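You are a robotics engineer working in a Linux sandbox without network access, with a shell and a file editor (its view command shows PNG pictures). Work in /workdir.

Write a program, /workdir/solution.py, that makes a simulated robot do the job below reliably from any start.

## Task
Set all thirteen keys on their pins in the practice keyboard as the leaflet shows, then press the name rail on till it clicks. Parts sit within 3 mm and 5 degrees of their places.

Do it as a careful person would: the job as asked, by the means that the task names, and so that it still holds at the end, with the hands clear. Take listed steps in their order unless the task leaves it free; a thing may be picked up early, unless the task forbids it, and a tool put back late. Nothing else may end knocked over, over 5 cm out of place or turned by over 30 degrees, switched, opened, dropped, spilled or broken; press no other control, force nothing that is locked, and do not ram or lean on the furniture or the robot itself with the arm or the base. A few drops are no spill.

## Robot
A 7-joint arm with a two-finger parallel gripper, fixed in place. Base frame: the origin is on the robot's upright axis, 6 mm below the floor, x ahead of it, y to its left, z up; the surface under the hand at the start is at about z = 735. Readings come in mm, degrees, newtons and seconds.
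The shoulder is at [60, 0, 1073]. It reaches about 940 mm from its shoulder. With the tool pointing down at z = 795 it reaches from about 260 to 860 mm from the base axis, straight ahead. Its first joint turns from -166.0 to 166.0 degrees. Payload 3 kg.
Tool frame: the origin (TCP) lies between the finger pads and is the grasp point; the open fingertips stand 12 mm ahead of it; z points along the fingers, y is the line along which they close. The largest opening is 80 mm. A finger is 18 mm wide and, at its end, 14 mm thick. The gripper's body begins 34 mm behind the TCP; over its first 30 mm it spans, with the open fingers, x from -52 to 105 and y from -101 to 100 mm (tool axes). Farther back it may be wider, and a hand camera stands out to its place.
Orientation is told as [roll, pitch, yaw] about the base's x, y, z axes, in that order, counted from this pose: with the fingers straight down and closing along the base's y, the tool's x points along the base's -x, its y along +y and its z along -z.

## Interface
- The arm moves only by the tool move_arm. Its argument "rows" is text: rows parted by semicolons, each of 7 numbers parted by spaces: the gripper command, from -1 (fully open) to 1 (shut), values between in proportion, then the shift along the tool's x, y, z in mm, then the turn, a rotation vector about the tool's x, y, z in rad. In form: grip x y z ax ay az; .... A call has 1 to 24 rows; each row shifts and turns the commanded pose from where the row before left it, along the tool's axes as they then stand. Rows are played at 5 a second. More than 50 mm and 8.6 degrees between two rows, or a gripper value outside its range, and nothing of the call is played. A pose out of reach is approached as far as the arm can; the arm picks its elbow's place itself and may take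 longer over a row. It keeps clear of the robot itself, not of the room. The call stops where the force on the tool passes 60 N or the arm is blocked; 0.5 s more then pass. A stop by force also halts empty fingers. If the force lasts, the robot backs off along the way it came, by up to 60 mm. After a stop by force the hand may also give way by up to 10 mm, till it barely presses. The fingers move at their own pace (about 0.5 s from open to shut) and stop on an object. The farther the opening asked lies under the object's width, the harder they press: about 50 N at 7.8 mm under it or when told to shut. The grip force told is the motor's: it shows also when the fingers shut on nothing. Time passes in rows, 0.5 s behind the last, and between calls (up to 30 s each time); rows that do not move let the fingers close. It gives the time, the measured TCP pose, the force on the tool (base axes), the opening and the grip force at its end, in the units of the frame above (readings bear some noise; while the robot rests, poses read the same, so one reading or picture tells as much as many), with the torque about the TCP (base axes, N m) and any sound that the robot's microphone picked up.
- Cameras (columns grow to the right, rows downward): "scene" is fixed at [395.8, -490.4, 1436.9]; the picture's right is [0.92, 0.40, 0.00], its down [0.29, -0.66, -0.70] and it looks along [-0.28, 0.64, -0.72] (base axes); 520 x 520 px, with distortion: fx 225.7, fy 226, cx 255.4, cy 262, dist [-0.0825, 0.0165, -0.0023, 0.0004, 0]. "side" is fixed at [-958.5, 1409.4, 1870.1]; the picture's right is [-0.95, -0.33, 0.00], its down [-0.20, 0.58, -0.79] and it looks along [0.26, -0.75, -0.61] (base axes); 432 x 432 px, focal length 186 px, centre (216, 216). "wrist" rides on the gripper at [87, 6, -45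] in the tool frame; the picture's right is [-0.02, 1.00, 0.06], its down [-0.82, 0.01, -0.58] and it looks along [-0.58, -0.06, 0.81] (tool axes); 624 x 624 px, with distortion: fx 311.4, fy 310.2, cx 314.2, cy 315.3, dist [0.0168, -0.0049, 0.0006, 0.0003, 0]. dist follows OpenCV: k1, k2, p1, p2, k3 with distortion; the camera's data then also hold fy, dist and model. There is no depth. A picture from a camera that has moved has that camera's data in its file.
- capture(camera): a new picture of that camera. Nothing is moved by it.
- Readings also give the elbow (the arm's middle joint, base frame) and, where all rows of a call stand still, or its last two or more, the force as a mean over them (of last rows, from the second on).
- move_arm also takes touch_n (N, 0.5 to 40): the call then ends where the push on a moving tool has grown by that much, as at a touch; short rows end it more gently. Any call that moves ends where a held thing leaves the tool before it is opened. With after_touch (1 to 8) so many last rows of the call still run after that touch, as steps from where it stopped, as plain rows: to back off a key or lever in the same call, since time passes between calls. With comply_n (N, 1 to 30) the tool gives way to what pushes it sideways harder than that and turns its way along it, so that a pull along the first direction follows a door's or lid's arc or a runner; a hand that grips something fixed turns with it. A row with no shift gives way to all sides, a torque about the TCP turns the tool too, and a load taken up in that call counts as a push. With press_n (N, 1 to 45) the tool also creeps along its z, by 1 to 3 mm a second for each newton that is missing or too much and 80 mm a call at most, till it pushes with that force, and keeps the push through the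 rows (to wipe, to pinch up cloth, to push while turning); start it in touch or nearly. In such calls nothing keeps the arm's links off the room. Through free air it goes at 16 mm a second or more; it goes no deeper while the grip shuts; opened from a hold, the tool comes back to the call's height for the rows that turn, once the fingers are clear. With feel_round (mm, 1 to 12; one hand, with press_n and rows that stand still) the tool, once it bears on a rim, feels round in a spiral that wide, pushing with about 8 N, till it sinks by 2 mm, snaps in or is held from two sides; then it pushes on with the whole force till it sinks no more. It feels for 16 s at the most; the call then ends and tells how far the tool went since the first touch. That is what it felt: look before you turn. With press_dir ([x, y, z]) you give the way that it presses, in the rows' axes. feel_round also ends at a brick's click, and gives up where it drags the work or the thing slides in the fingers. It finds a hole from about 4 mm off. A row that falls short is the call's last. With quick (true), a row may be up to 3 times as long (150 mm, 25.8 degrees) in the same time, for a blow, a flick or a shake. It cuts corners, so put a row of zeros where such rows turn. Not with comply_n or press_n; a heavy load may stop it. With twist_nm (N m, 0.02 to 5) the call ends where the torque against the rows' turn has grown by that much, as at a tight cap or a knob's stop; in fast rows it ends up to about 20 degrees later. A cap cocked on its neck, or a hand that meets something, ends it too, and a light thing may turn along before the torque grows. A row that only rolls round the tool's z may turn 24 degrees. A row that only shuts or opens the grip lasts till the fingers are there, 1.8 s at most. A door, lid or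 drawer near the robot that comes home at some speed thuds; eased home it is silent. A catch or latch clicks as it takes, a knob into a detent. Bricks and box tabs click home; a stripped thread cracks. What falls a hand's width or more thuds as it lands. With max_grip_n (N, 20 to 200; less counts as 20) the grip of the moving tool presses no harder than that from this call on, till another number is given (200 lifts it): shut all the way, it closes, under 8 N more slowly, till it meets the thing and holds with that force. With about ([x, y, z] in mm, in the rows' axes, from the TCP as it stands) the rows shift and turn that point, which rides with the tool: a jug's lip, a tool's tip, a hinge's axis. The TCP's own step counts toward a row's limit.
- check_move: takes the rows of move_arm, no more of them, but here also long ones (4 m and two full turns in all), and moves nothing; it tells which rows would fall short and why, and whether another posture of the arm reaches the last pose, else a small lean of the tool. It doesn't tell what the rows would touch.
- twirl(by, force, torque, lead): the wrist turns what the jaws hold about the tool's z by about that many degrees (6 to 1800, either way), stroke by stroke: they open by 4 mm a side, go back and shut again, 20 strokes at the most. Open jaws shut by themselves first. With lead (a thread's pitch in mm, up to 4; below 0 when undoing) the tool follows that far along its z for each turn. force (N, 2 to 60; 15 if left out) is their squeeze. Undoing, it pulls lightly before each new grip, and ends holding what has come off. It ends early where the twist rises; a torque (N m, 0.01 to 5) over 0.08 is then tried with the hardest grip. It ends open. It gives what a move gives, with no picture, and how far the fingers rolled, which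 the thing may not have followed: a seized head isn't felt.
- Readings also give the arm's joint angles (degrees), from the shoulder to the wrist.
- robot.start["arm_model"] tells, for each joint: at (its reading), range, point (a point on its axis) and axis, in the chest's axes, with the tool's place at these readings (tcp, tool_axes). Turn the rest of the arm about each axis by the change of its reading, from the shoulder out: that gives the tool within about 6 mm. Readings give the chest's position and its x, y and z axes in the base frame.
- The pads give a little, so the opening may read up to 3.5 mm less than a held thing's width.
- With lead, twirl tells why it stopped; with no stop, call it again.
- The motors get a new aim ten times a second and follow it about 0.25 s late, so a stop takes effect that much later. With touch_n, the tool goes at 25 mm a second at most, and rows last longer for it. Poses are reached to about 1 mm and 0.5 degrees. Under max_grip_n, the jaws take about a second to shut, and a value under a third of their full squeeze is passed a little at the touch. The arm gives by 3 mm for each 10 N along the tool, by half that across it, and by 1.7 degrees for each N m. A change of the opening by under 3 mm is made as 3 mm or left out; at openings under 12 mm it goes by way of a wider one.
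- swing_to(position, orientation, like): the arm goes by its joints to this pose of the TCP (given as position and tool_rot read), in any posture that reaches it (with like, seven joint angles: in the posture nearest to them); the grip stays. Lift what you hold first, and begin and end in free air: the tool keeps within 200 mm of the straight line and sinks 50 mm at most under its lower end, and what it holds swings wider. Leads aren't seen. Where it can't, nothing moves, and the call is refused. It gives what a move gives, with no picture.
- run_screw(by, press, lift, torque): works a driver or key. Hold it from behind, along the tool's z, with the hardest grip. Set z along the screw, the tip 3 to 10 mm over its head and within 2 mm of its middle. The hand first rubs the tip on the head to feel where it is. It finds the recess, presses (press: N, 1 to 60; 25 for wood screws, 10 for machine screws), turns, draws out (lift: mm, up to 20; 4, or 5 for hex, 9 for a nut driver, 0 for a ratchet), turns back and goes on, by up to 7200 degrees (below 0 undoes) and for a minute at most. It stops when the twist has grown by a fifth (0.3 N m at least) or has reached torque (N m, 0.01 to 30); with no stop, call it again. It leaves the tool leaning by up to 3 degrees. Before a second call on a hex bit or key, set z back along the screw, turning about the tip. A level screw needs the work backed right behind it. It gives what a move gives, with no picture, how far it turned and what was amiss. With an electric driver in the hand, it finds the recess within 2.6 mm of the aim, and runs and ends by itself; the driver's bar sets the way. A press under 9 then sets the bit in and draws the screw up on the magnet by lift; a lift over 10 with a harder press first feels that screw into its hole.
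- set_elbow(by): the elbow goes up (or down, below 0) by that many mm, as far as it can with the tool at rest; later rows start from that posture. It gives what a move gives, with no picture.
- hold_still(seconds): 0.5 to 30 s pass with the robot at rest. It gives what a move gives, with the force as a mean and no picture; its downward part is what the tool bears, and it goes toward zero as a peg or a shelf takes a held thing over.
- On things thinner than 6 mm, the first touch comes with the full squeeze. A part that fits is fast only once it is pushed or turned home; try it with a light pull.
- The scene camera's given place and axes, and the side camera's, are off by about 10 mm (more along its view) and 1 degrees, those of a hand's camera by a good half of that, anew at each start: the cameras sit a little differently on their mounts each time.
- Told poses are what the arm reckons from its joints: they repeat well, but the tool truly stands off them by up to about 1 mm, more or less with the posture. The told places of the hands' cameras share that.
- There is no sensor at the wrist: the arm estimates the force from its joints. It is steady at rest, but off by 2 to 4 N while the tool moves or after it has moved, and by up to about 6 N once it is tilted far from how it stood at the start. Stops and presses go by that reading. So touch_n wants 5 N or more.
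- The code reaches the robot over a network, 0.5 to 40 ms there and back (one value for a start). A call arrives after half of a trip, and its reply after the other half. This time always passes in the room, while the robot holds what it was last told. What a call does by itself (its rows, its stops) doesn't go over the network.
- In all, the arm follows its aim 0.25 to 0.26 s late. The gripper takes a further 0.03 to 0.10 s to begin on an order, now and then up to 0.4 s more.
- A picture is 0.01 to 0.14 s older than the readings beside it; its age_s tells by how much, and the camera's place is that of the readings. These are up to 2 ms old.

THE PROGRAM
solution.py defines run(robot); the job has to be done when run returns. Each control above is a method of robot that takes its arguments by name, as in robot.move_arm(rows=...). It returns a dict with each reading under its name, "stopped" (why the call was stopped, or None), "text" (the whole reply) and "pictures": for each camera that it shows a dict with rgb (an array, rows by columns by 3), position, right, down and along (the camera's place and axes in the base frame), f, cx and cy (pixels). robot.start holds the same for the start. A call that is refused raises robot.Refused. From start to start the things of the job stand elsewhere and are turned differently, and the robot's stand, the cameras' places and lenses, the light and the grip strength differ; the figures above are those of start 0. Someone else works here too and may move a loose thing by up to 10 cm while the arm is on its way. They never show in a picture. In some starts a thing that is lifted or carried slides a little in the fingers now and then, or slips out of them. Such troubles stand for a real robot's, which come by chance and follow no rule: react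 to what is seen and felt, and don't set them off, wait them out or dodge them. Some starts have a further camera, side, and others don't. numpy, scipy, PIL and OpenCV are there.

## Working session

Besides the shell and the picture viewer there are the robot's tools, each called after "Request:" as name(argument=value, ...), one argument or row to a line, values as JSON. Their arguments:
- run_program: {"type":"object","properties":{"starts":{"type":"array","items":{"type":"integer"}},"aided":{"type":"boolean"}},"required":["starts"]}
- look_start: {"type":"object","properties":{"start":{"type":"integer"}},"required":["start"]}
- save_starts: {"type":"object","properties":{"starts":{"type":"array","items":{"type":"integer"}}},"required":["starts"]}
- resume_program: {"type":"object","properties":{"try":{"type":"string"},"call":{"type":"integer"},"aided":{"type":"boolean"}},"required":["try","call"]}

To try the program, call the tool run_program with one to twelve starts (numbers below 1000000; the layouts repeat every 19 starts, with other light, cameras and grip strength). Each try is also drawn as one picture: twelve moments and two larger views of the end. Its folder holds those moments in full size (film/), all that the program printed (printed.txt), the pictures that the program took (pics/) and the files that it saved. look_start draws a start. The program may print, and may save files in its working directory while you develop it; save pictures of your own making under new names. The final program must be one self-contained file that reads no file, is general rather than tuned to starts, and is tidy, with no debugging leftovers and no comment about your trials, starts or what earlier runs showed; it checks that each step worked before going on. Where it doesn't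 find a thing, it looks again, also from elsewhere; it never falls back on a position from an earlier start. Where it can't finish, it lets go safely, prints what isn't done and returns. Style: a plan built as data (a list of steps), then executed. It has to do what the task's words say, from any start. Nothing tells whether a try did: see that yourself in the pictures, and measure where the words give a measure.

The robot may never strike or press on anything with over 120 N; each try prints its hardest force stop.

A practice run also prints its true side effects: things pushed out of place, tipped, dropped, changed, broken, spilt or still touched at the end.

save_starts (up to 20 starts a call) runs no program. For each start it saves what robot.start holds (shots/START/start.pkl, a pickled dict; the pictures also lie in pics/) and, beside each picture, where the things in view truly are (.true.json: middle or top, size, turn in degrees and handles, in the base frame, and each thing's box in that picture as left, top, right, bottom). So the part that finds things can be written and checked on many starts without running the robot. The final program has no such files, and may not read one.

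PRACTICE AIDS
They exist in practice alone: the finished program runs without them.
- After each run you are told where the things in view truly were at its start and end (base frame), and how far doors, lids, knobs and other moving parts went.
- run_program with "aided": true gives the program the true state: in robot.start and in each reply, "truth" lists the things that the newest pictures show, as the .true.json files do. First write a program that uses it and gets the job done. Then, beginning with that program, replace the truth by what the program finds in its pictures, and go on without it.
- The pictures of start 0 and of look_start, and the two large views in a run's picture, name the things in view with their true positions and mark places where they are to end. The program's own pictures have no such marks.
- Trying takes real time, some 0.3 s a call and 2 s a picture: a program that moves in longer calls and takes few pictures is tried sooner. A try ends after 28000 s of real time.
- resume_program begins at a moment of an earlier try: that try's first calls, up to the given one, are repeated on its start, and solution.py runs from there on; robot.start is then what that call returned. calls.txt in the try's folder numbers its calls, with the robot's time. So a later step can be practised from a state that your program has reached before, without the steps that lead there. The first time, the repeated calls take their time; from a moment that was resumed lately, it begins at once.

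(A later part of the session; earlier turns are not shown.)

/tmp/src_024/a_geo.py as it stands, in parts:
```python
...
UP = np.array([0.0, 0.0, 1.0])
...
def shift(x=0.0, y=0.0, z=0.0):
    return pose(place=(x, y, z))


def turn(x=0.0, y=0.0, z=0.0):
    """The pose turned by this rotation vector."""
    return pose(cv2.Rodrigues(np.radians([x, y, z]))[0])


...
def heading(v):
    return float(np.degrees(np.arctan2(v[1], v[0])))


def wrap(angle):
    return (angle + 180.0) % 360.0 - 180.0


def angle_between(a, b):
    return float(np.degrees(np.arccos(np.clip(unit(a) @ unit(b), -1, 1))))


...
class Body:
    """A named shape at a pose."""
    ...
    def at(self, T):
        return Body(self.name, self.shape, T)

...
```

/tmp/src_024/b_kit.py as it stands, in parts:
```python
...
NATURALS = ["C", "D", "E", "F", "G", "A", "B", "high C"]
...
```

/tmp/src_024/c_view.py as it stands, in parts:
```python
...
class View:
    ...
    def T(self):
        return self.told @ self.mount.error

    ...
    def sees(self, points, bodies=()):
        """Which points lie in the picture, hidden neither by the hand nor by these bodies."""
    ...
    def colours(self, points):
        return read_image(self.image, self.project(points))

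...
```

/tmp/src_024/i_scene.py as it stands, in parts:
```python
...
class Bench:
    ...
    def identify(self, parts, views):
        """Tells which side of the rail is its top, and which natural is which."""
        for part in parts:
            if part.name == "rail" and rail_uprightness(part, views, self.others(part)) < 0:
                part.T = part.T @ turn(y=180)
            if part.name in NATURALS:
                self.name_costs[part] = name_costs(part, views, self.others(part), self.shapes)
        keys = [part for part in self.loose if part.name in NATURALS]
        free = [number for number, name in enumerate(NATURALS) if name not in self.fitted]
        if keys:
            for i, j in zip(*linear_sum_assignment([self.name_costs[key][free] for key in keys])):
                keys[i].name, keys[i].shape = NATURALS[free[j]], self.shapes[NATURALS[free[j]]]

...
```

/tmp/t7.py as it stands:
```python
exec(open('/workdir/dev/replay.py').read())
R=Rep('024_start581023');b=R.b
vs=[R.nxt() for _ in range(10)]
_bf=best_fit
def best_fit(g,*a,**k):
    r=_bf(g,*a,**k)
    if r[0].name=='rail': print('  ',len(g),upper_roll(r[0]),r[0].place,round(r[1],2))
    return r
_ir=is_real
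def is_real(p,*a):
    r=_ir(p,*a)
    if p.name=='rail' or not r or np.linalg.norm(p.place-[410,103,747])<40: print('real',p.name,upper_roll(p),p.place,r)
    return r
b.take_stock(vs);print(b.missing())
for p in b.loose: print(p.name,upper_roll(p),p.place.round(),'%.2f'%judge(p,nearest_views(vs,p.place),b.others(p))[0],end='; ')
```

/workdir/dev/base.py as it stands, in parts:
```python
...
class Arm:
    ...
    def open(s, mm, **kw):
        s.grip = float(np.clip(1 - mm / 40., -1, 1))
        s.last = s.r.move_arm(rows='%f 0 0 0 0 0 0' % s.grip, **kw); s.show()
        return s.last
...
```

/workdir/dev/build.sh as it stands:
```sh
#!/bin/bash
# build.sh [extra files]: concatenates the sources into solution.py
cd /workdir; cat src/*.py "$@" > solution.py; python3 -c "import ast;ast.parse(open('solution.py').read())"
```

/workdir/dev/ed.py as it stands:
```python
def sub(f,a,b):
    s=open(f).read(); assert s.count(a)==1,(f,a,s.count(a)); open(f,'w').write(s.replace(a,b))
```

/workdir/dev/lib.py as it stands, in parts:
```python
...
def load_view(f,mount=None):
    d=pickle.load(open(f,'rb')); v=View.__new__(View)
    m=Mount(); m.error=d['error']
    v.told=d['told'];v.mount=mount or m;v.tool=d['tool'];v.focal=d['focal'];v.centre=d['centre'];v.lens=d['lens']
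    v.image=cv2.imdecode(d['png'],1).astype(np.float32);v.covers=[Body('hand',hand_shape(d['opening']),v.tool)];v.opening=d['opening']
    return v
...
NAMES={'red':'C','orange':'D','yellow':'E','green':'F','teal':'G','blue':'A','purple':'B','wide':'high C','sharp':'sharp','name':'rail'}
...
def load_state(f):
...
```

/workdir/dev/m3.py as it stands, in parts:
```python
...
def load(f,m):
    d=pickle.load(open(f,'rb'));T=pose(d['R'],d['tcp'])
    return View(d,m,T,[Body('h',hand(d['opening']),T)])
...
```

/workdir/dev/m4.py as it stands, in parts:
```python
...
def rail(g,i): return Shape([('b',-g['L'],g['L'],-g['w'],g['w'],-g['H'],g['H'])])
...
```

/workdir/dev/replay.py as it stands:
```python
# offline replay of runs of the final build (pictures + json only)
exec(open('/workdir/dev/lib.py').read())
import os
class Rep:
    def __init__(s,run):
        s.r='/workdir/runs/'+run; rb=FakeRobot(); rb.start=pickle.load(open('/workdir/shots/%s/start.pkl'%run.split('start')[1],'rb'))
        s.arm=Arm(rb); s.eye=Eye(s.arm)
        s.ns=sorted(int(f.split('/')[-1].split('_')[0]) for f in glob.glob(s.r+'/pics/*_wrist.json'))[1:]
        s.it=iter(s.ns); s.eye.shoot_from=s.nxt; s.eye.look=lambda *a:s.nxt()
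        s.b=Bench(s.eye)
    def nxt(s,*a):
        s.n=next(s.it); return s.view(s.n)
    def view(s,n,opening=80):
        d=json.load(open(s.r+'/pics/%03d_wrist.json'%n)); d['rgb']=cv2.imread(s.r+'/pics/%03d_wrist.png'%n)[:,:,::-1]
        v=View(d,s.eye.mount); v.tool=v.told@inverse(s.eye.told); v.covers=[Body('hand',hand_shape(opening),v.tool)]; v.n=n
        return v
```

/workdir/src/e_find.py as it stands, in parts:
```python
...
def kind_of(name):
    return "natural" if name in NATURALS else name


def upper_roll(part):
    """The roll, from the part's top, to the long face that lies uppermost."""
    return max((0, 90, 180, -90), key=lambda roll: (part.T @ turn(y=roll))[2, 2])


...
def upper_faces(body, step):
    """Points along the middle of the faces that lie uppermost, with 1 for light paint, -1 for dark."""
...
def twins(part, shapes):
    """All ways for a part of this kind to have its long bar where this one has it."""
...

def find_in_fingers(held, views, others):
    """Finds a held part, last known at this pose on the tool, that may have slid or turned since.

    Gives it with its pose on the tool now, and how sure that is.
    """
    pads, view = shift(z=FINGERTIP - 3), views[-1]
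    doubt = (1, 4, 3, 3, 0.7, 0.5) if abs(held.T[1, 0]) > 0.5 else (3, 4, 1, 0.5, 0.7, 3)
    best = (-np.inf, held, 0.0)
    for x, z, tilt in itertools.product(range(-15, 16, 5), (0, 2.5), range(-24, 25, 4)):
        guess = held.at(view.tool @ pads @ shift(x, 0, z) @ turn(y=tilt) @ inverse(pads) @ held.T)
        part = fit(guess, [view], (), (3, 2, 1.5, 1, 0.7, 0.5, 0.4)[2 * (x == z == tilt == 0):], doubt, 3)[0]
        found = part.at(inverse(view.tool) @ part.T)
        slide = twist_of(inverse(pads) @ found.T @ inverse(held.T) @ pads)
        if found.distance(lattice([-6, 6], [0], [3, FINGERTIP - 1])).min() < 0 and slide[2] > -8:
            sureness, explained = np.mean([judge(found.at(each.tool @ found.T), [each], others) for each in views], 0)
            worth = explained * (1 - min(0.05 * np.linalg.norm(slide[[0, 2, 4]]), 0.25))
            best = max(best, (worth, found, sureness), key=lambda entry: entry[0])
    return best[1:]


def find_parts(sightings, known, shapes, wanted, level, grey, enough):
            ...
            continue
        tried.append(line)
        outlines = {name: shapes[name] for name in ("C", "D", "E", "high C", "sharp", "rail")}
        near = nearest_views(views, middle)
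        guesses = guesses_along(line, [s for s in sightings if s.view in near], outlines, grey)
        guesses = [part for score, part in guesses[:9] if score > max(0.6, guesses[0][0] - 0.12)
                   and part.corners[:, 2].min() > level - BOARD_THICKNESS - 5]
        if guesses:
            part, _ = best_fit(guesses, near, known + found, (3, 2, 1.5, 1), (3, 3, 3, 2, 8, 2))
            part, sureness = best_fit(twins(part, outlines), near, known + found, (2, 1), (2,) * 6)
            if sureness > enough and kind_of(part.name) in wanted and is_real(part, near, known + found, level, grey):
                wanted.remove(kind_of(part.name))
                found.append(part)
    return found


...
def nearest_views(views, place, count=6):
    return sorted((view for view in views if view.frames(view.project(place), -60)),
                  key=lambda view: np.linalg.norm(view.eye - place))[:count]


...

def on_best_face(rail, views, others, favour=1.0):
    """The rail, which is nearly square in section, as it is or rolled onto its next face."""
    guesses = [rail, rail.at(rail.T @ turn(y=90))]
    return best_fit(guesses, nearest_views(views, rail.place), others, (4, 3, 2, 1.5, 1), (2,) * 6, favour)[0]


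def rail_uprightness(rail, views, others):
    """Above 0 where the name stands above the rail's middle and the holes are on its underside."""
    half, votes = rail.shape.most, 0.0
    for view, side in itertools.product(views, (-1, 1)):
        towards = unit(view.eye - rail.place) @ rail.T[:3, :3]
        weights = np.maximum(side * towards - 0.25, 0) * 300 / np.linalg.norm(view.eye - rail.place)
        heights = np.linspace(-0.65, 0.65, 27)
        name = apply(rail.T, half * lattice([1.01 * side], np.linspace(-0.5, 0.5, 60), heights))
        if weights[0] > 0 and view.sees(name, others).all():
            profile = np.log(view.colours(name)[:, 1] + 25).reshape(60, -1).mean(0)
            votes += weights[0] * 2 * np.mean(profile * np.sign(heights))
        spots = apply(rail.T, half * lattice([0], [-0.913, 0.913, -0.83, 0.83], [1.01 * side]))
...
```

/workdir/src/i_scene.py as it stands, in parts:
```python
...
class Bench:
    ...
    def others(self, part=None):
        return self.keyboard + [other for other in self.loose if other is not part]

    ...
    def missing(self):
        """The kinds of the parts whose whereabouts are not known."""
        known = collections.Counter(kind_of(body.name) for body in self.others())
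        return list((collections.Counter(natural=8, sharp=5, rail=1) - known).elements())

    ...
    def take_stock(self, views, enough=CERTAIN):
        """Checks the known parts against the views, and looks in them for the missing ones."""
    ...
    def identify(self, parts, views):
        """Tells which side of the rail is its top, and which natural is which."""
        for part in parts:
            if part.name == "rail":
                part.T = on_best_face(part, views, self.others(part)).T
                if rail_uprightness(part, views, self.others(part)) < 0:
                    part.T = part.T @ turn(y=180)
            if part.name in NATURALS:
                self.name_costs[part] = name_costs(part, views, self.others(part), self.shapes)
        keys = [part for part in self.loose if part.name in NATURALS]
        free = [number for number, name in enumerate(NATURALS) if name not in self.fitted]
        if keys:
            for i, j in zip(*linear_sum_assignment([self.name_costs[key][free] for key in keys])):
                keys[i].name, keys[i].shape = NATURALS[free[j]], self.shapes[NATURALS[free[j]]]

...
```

```bash
cd /workdir && cat > /tmp/t8.py <<'E'
exec(open('/workdir/dev/replay.py').read())
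def bright(p,vs,b):
    pts=upper_faces(p,10)[0]
    c=np.concatenate([v.colours(pts)[v.sees(pts+UP,b.others(p))] for v in nearest_views(vs,p.place)])
    return round(float(np.median(c.mean(1))/b.grey),2)
D=collections.defaultdict(list)
for r in sorted(sum([glob.glob('runs/'+p) for p in ('017_*','019_*','020_*','021_*','022_*')],[])):
    L=[l.split() for l in open(r+'/printed.txt') if l.startswith('ADVANCE')]
    if not L: continue
    first=sum('[view' in l for l in itertools.takewhile(lambda l:not l.startswith('__init__'),open(r+'/printed.txt')))
    arm,b,_=load_state(r+'/s%04d.pkl'%int(L[0][-3]));vs=[load_view(r+'/v%03d.pkl'%n) for n in range(first,first+10)]
    for p in b.loose:
        D[kind_of(p.name),upper_roll(p)!=0 and p.name!='high C'].append(bright(p,vs,b))
for k,v in D.items(): v=sorted(v);print(k,len(v),v[:5],v[len(v)//2],v[-5:])
E
cat > /tmp/t9.py <<'E'
exec(open('/workdir/dev/replay.py').read())
exec('def bright'+open('/tmp/t8.py').read().split('def bright')[1].split('D=coll')[0])
for run in ('024_start581023','024_start118','024_start902314'):
    R=Rep(run);b=R.b;vs=[R.nxt() for _ in range(10)];b.take_stock(vs)
    print(run,[(p.name,upper_roll(p),bright(p,vs,b)) for p in b.loose if upper_roll(p)])
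E
export OMP_NUM_THREADS=1 OPENBLAS_NUM_THREADS=1; timeout 560 python3 /tmp/t8.py & timeout 560 python3 /tmp/t9.py; wait
```

```text
('natural', False) 335 [0.48, 1.14, 1.19, 1.21, 1.23] 1.53 [1.93, 1.93, 1.93, 2.04, 2.05]
('sharp', False) 213 [0.27, 0.27, 0.28, 0.28, 0.28] 0.37 [0.55, 0.55, 0.55, 0.55, 0.56]
('rail', True) 22 [0.75, 0.79, 0.86, 0.9, 0.91] 0.99 [1.12, 1.13, 1.16, 1.17, 1.18]
('rail', False) 21 [0.5, 0.51, 0.51, 0.51, 0.53] 0.58 [0.67, 0.67, 0.69, 0.69, 0.71]
('natural', True) 9 [0.38, 1.12, 1.25, 1.26, 1.26] 1.26 [1.26, 1.35, 1.52, 1.64, 1.69]
('sharp', True) 2 [0.52, 0.57] 0.57 [0.52, 0.57]
024_start581023 [('C', -90, 1.2)]
024_start118 [('rail', -90, 0.92), ('G', 90, 1.38)]
024_start902314 [('rail', -90, 0.94), ('G', -90, 1.51)]
```

```bash
cd /workdir && sed -i 's/np.median(c.mean(1))/np.quantile(c[:,1],0.15)/' /tmp/t8.py; export OMP_NUM_THREADS=1 OPENBLAS_NUM_THREADS=1; timeout 560 python3 /tmp/t8.py & timeout 560 python3 /tmp/t9.py; wait
```

```text
('natural', False) 335 [0.5, 0.88, 0.94, 1.05, 1.05] 1.36 [1.66, 1.7, 1.72, 1.76, 1.76]
('sharp', False) 213 [0.07, 0.08, 0.08, 0.09, 0.09] 0.22 [0.34, 0.35, 0.35, 0.36, 0.36]
('rail', True) 22 [0.48, 0.48, 0.49, 0.51, 0.56] 0.62 [0.68, 0.74, 0.75, 0.75, 0.78]
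('rail', False) 21 [0.4, 0.42, 0.44, 0.44, 0.45] 0.47 [0.55, 0.56, 0.56, 0.61, 0.62]
('natural', True) 9 [0.25, 1.06, 1.15, 1.19, 1.25] 1.25 [1.25, 1.31, 1.42, 1.43, 1.71]
('sharp', True) 2 [0.27, 0.55] 0.55 [0.27, 0.55]
024_start581023 [('C', -90, 0.81)]
024_start118 [('rail', -90, 0.5), ('G', 90, 1.38)]
024_start902314 [('rail', -90, 0.48), ('G', -90, 1.44)]
```

```bash
cd /workdir && sed -i 's/float(np.quantile(c\[:,1\],0.15)\/b.grey)/float(np.quantile(2*c[:,1]-c[:,0],0.25)\/b.grey)/' /tmp/t8.py; grep quantile /tmp/t8.py; export OMP_NUM_THREADS=1 OPENBLAS_NUM_THREADS=1; timeout 560 python3 /tmp/t8.py & timeout 560 python3 /tmp/t9.py; wait
```

```text
    return round(float(np.quantile(2*c[:,1]-c[:,0],0.25)/b.grey),2)
('natural', False) 335 [0.46, 0.77, 0.79, 0.9, 0.94] 1.31 [1.79, 1.8, 1.8, 1.81, 1.82]
('sharp', False) 213 [0.14, 0.18, 0.18, 0.18, 0.19] 0.26 [0.35, 0.36, 0.36, 0.37, 0.39]
('rail', True) 22 [0.22, 0.23, 0.26, 0.3, 0.32] 0.41 [0.48, 0.58, 0.61, 0.62, 0.66]
('rail', False) 21 [0.22, 0.23, 0.23, 0.24, 0.24] 0.29 [0.33, 0.33, 0.34, 0.41, 0.42]
('natural', True) 9 [0.45, 1.0, 1.18, 1.19, 1.25] 1.25 [1.25, 1.34, 1.35, 1.36, 1.7]
('sharp', True) 2 [0.31, 0.69] 0.69 [0.31, 0.69]
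024_start581023 [('C', -90, 0.56)]
024_start118 [('rail', -90, 0.35), ('G', 90, 1.28)]
024_start902314 [('rail', -90, 0.28), ('G', -90, 1.3)]
```

```bash
cd /workdir && python3 - <<'E'
exec(open('dev/ed.py').read())
sub('src/e_find.py','''            part, sureness = best_fit(twins(part, outlines), near, known + found, (2, 1), (2,) * 6)
''','''            guesses = twins(part, outlines)
            if part.name in ("high C", "rail"):  # these two have nearly the same outline
                guesses += [on_best_face(Body("rail", shapes["rail"], part.T @ shift(y=y)), near, known + found)
                            for y in (-4, 0, 4)]
            part, sureness = best_fit(guesses, near, known + found, (2, 1), (2,) * 6)
''')
sub('src/i_scene.py','''            if part.name == "rail":
                part.T = on_best_face(part, views, self.others(part)).T
                if rail_uprightness(part, views, self.others(part)) < 0:
                    part.T = part.T @ turn(y=180)
''','''            if part.name == "rail" and rail_uprightness(part, views, self.others(part)) < 0:
                part.T = part.T @ turn(y=180)
''')
sub('src/e_find.py','''    return best_fit(guesses, nearest_views(views, rail.place), others, (4''','''    return best_fit(guesses, views, others, (4''')
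E
awk 'length>120{print FILENAME": "FNR}' src/*.py
export OMP_NUM_THREADS=1 OPENBLAS_NUM_THREADS=1; timeout 300 python3 /tmp/t7.py | tail -n 8 | cut -c1-700
cat > dev/sv2.py <<'E'
# offline test of the first survey on runs of the final build, against the saved starts' truth
exec(open('/workdir/dev/replay.py').read())
import multiprocessing
cv2.setNumThreads(1)
def one(run):
    R=Rep(run);b=R.b;views=[R.nxt() for _ in range(10)];b.take_stock(views)
    th=[e for f in glob.glob('shots/%s/pics/*.true.json'%run.split('start')[1]) for e in json.load(open(f))['things'] if e['name'].split()[0] in NAMES]
    bad=[]
    for p in b.loose:
        e=min(th,key=lambda e:np.linalg.norm(e['centre']-p.place))
        tilt=angle_between(p.T[:3,2],UP);d=np.linalg.norm(e['centre']-p.place)
        yaw=wrap(heading(p.T[:,0])-e['yaw']) if e['tilt']<20 and p.name!='rail' else 0
        if NAMES[e['name'].split()[0]]!=p.name or abs(tilt-e['tilt'])>8 or d>4 or abs(yaw)>3: bad.append((p.name,NAMES[e['name'].split()[0]],round(tilt),e['tilt'],round(d),round(yaw)))
    return '%s %s %s'%(run.split('start')[1],b.missing() or '',bad or '')
if __name__=='__main__':
    with multiprocessing.Pool(2) as P:
        for r in P.imap(one,[r.split('/')[-1] for r in sys.argv[1:]]): print(r.strip(),end='; ',flush=True)
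E
```

```text
real rail 0 [473.63 548.74 752.31] False
   2 90 [409.93 103.26 746.58] 0.64
   2 90 [409.89 103.29 746.61] 0.65
   2 90 [407.17 106.77 746.6 ] 0.41
   35 90 [409.94 103.35 746.68] 0.66
real rail 90 [409.94 103.35 746.68] False
['rail']
E 0 [319. 620. 747.] 0.74; B 0 [185. 844. 748.] 0.76; sharp 0 [209. 806. 753.] 0.70; sharp 0 [269. 303. 753.] 0.67; sharp 0 [505. 322. 752.] 0.67; sharp 0 [286. 662. 753.] 0.69; high C 0 [256. 724. 748.] 0.80; C -90 [415. 101. 747.] 0.41; D 0 [232. 765. 748.] 0.78; F 0 [534. 390. 747.] 0.74; A 0 [548. 235. 747.] 0.63; sharp 0 [571. 198. 752.] 0.70; G 0 [593. 159. 747.] 0.62; 
```

Request:
save_starts(
  starts=[100,101,102,103,104,105,106,107,108,109,110,111,112,113,114,115,116,2013,3420,47197],
)

```text
shots/100: start.pkl, pics/000_scene.true.json, pics/000_wrist.true.json, pics/000_side.true.json
shots/101: start.pkl, pics/000_scene.true.json, pics/000_wrist.true.json, pics/000_side.true.json
shots/102: start.pkl, pics/000_scene.true.json, pics/000_wrist.true.json, pics/000_side.true.json
shots/103: start.pkl, pics/000_scene.true.json, pics/000_wrist.true.json, pics/000_side.true.json
shots/104: start.pkl, pics/000_scene.true.json, pics/000_wrist.true.json, pics/000_side.true.json
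shots/105: start.pkl, pics/000_scene.true.json, pics/000_wrist.true.json, pics/000_side.true.json
shots/106: start.pkl, pics/000_scene.true.json, pics/000_wrist.true.json, pics/000_side.true.json
shots/107: start.pkl, pics/000_scene.true.json, pics/000_wrist.true.json, pics/000_side.true.json
shots/108: start.pkl, pics/000_scene.true.json, pics/000_wrist.true.json, pics/000_side.true.json
shots/109: start.pkl, pics/000_scene.true.json, pics/000_wrist.true.json, pics/000_side.true.json
shots/110: start.pkl, pics/000_scene.true.json, pics/000_wrist.true.json, pics/000_side.true.json
shots/111: start.pkl, pics/000_scene.true.json, pics/000_wrist.true.json, pics/000_side.true.json
shots/112: start.pkl, pics/000_scene.true.json, pics/000_wrist.true.json, pics/000_side.true.json
shots/113: start.pkl, pics/000_scene.true.json, pics/000_wrist.true.json, pics/000_side.true.json
shots/114: start.pkl, pics/000_scene.true.json, pics/000_wrist.true.json, pics/000_side.true.json
shots/115: start.pkl, pics/000_scene.true.json, pics/000_wrist.true.json, pics/000_side.true.json
shots/116: start.pkl, pics/000_scene.true.json, pics/000_wrist.true.json, pics/000_side.true.json
shots/2013: start.pkl, pics/000_scene.true.json, pics/000_wrist.true.json, pics/000_side.true.json
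shots/3420: start.pkl, pics/000_scene.true.json, pics/000_wrist.true.json, pics/000_side.true.json
shots/47197: start.pkl, pics/000_scene.true.json, pics/000_wrist.true.json, pics/000_side.true.json
```

```bash
cd /workdir && python3 - <<'E'
exec(open('dev/ed.py').read())
sub('src/e_find.py','''            part, _ = best_fit(guesses, near, known + found, (3, 2, 1.5, 1), (3, 3, 3, 2, 8, 2))
            guesses = twins(part, outlines)
            if part.name in ("high C", "rail"):  # these two have nearly the same outline
                guesses += [on_best_face(Body("rail", shapes["rail"], part.T @ shift(y=y)), near, known + found)
                            for y in (-4, 0, 4)]
            part, sureness = best_fit(guesses, near, known + found, (2, 1), (2,) * 6)
''','''            part, sureness = likeliest_part(guesses, near, known + found, outlines)
''')
sub('src/e_find.py','''def on_best_face(rail, views, others, favour=1.0):
    """The rail, which is nearly square in section, as it is or rolled onto its next face."""
    guesses = [rail, rail.at(rail.T @ turn(y=90))]
    return best_fit(guesses, views, others, (4, 3, 2, 1.5, 1), (2,) * 6, favour)[0]


''','')
sub('src/e_find.py','''def find_in_fingers(''','''def on_best_face(rail, views, others, favour=1.0):
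    """The rail, which is nearly square in section, as it is or rolled onto its next face."""
    guesses = [rail, rail.at(rail.T @ turn(y=90))]
    return best_fit(guesses, views, others, (4, 3, 2, 1.5, 1), (2,) * 6, favour)[0]


def likeliest_part(guesses, views, others, shapes):
    """The best of the guesses and of the parts that look like it, and how sure that is."""
    part, _ = best_fit(guesses, views, others, (3, 2, 1.5, 1), (3, 3, 3, 2, 8, 2))
    part, sureness = best_fit(twins(part, shapes), views, others, (2, 1), (2,) * 6)
    if part.name in ("high C", "rail") or part.name in NATURALS and upper_roll(part):
        rails = [on_best_face(Body("rail", shapes["rail"], part.T @ shift(y=y)), views, others) for y in (-4, 0, 4)]
        return best_fit([part, *rails], views, others, (1,), (2,) * 6)
    return part, sureness


def find_in_fingers(''')
E
awk 'length>120{print FILENAME": "FNR}' src/*.py
export OMP_NUM_THREADS=1 OPENBLAS_NUM_THREADS=1; (python3 dev/sv2.py runs/024_* runs/023_*; echo; python3 dev/sv.py $(ls runs | grep -E '^(019|020|021|022)' | while read r; do [ -f runs/$r/truth.pkl ] && echo $r; done)) > /tmp/sv_out.txt 2>&1; cat /tmp/sv_out.txt
```

```text
Still running in the background as job /tmp/bash_jobs.1000/f7e9ca3e9595 (pid 10182).
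```

```bash
sed 's/ [0-9]*s min//g' /tmp/sv_out.txt | cut -c1-2500; cat /tmp/bash_jobs.1000/f7e9ca3e9595/stderr | tail -3
```

```text
112; 113; 114; 115; 116  [('D', 'sharp', 1, 0, 65, 9)]; 117; 118; 2013; 3420; 47197; 581023; 902314; 100; 101; 102; 103; 104; 105; 106; 107; 108; 109; 110; 111; 
019.0 0.63  ; 019.25 0.59  ; 019.27 0.57  ; 019.30 0.66  ; 019.31 0.55  ; 019.32 0.59  ; 019.33 0.60  ; 019.34 0.59  ; 019.35 0.53  ; 019.37 0.65  ; 020.31 0.54  ; 020.35 0.53  ; 020.39 0.63  ; 020.40 0.61  ; 020.41 0.52  ; 020.42 0.59  ; 020.47 0.53  ; 020.55 0.57  ; 021.28 0.55  ; 021.31 0.53  ; 021.43 0.60  ; 021.44 0.50  ; 021.45 0.60  ; 021.51 0.61  ; 021.69 0.51  ; 021.84 0.55  ; 022.46 0.65  ; 022.48 0.66  ; 022.49 0.57  ; 022.50 0.67  ; 022.52 0.61  ; 022.53 0.53  ; 022.54 0.52  ; 022.56 0.63  ; 
```

```bash
cd /workdir && dev/build.sh && cp solution.py dev/final_025.py && diff dev/final_024.py solution.py
```

```text
621c621
<     shares = [hits[group].sum() / (looks[group].sum() + 0.1 * group.sum()) for group in (long, ~long)]
---
>     shares = [hits[group].sum() / (looks[group].sum() + reserve) for group, reserve in ((long, 23), (~long, 5))]
645a646,661
> def on_best_face(rail, views, others, favour=1.0):
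>     """The rail, which is nearly square in section, as it is or rolled onto its next face."""
>     guesses = [rail, rail.at(rail.T @ turn(y=90))]
>     return best_fit(guesses, views, others, (4, 3, 2, 1.5, 1), (2,) * 6, favour)[0]
> 
> 
> def likeliest_part(guesses, views, others, shapes):
>     """The best of the guesses and of the parts that look like it, and how sure that is."""
>     part, _ = best_fit(guesses, views, others, (3, 2, 1.5, 1), (3, 3, 3, 2, 8, 2))
>     part, sureness = best_fit(twins(part, shapes), views, others, (2, 1), (2,) * 6)
>     if part.name in ("high C", "rail") or part.name in NATURALS and upper_roll(part):
>         rails = [on_best_face(Body("rail", shapes["rail"], part.T @ shift(y=y)), views, others) for y in (-4, 0, 4)]
>         return best_fit([part, *rails], views, others, (1,), (2,) * 6)
>     return part, sureness
> 
> 
691,692c707
<             part, _ = best_fit(guesses, near, known + found, (3, 2, 1.5, 1), (3, 3, 3, 2, 8, 2))
<             part, sureness = best_fit(twins(part, outlines), near, known + found, (2, 1), (2,) * 6)
---
>             part, sureness = likeliest_part(guesses, near, known + found, outlines)
1129c1144
<         level = np.abs(part.T[2, :3])
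---
>         level, others = np.abs(part.T[2, :3]), self.others(part)
1131,1132c1146,1148
<         body = fit(part, views, self.others(part), doubt=doubt)[0]
<         if judge(body, views, self.others(part))[0] < (SURE if len(views) > 1 else POSSIBLE):
---
>         body = fit(part, views, others, doubt=doubt)[0]
>         rolled = part.name == "rail" and not stands(part) and differ(on_best_face(body, views, others, 1.3), body, 45)
>         if rolled or judge(body, views, others)[0] < (SURE if len(views) > 1 else POSSIBLE):
1513c1529,1530
<         if sureness > LIKELY:
---
>         seen = sureness > (LIKELY if differ(held, self.held, 2.5) else POSSIBLE)
>         if seen:
1515c1532
<         return sureness > LIKELY
---
>         return seen
1712a1730,1731
>                 if upper_roll(move.part) and not stands(move.part):  # on its side, a key lies aslant
>                     bench.search_round(move.part.place)
```

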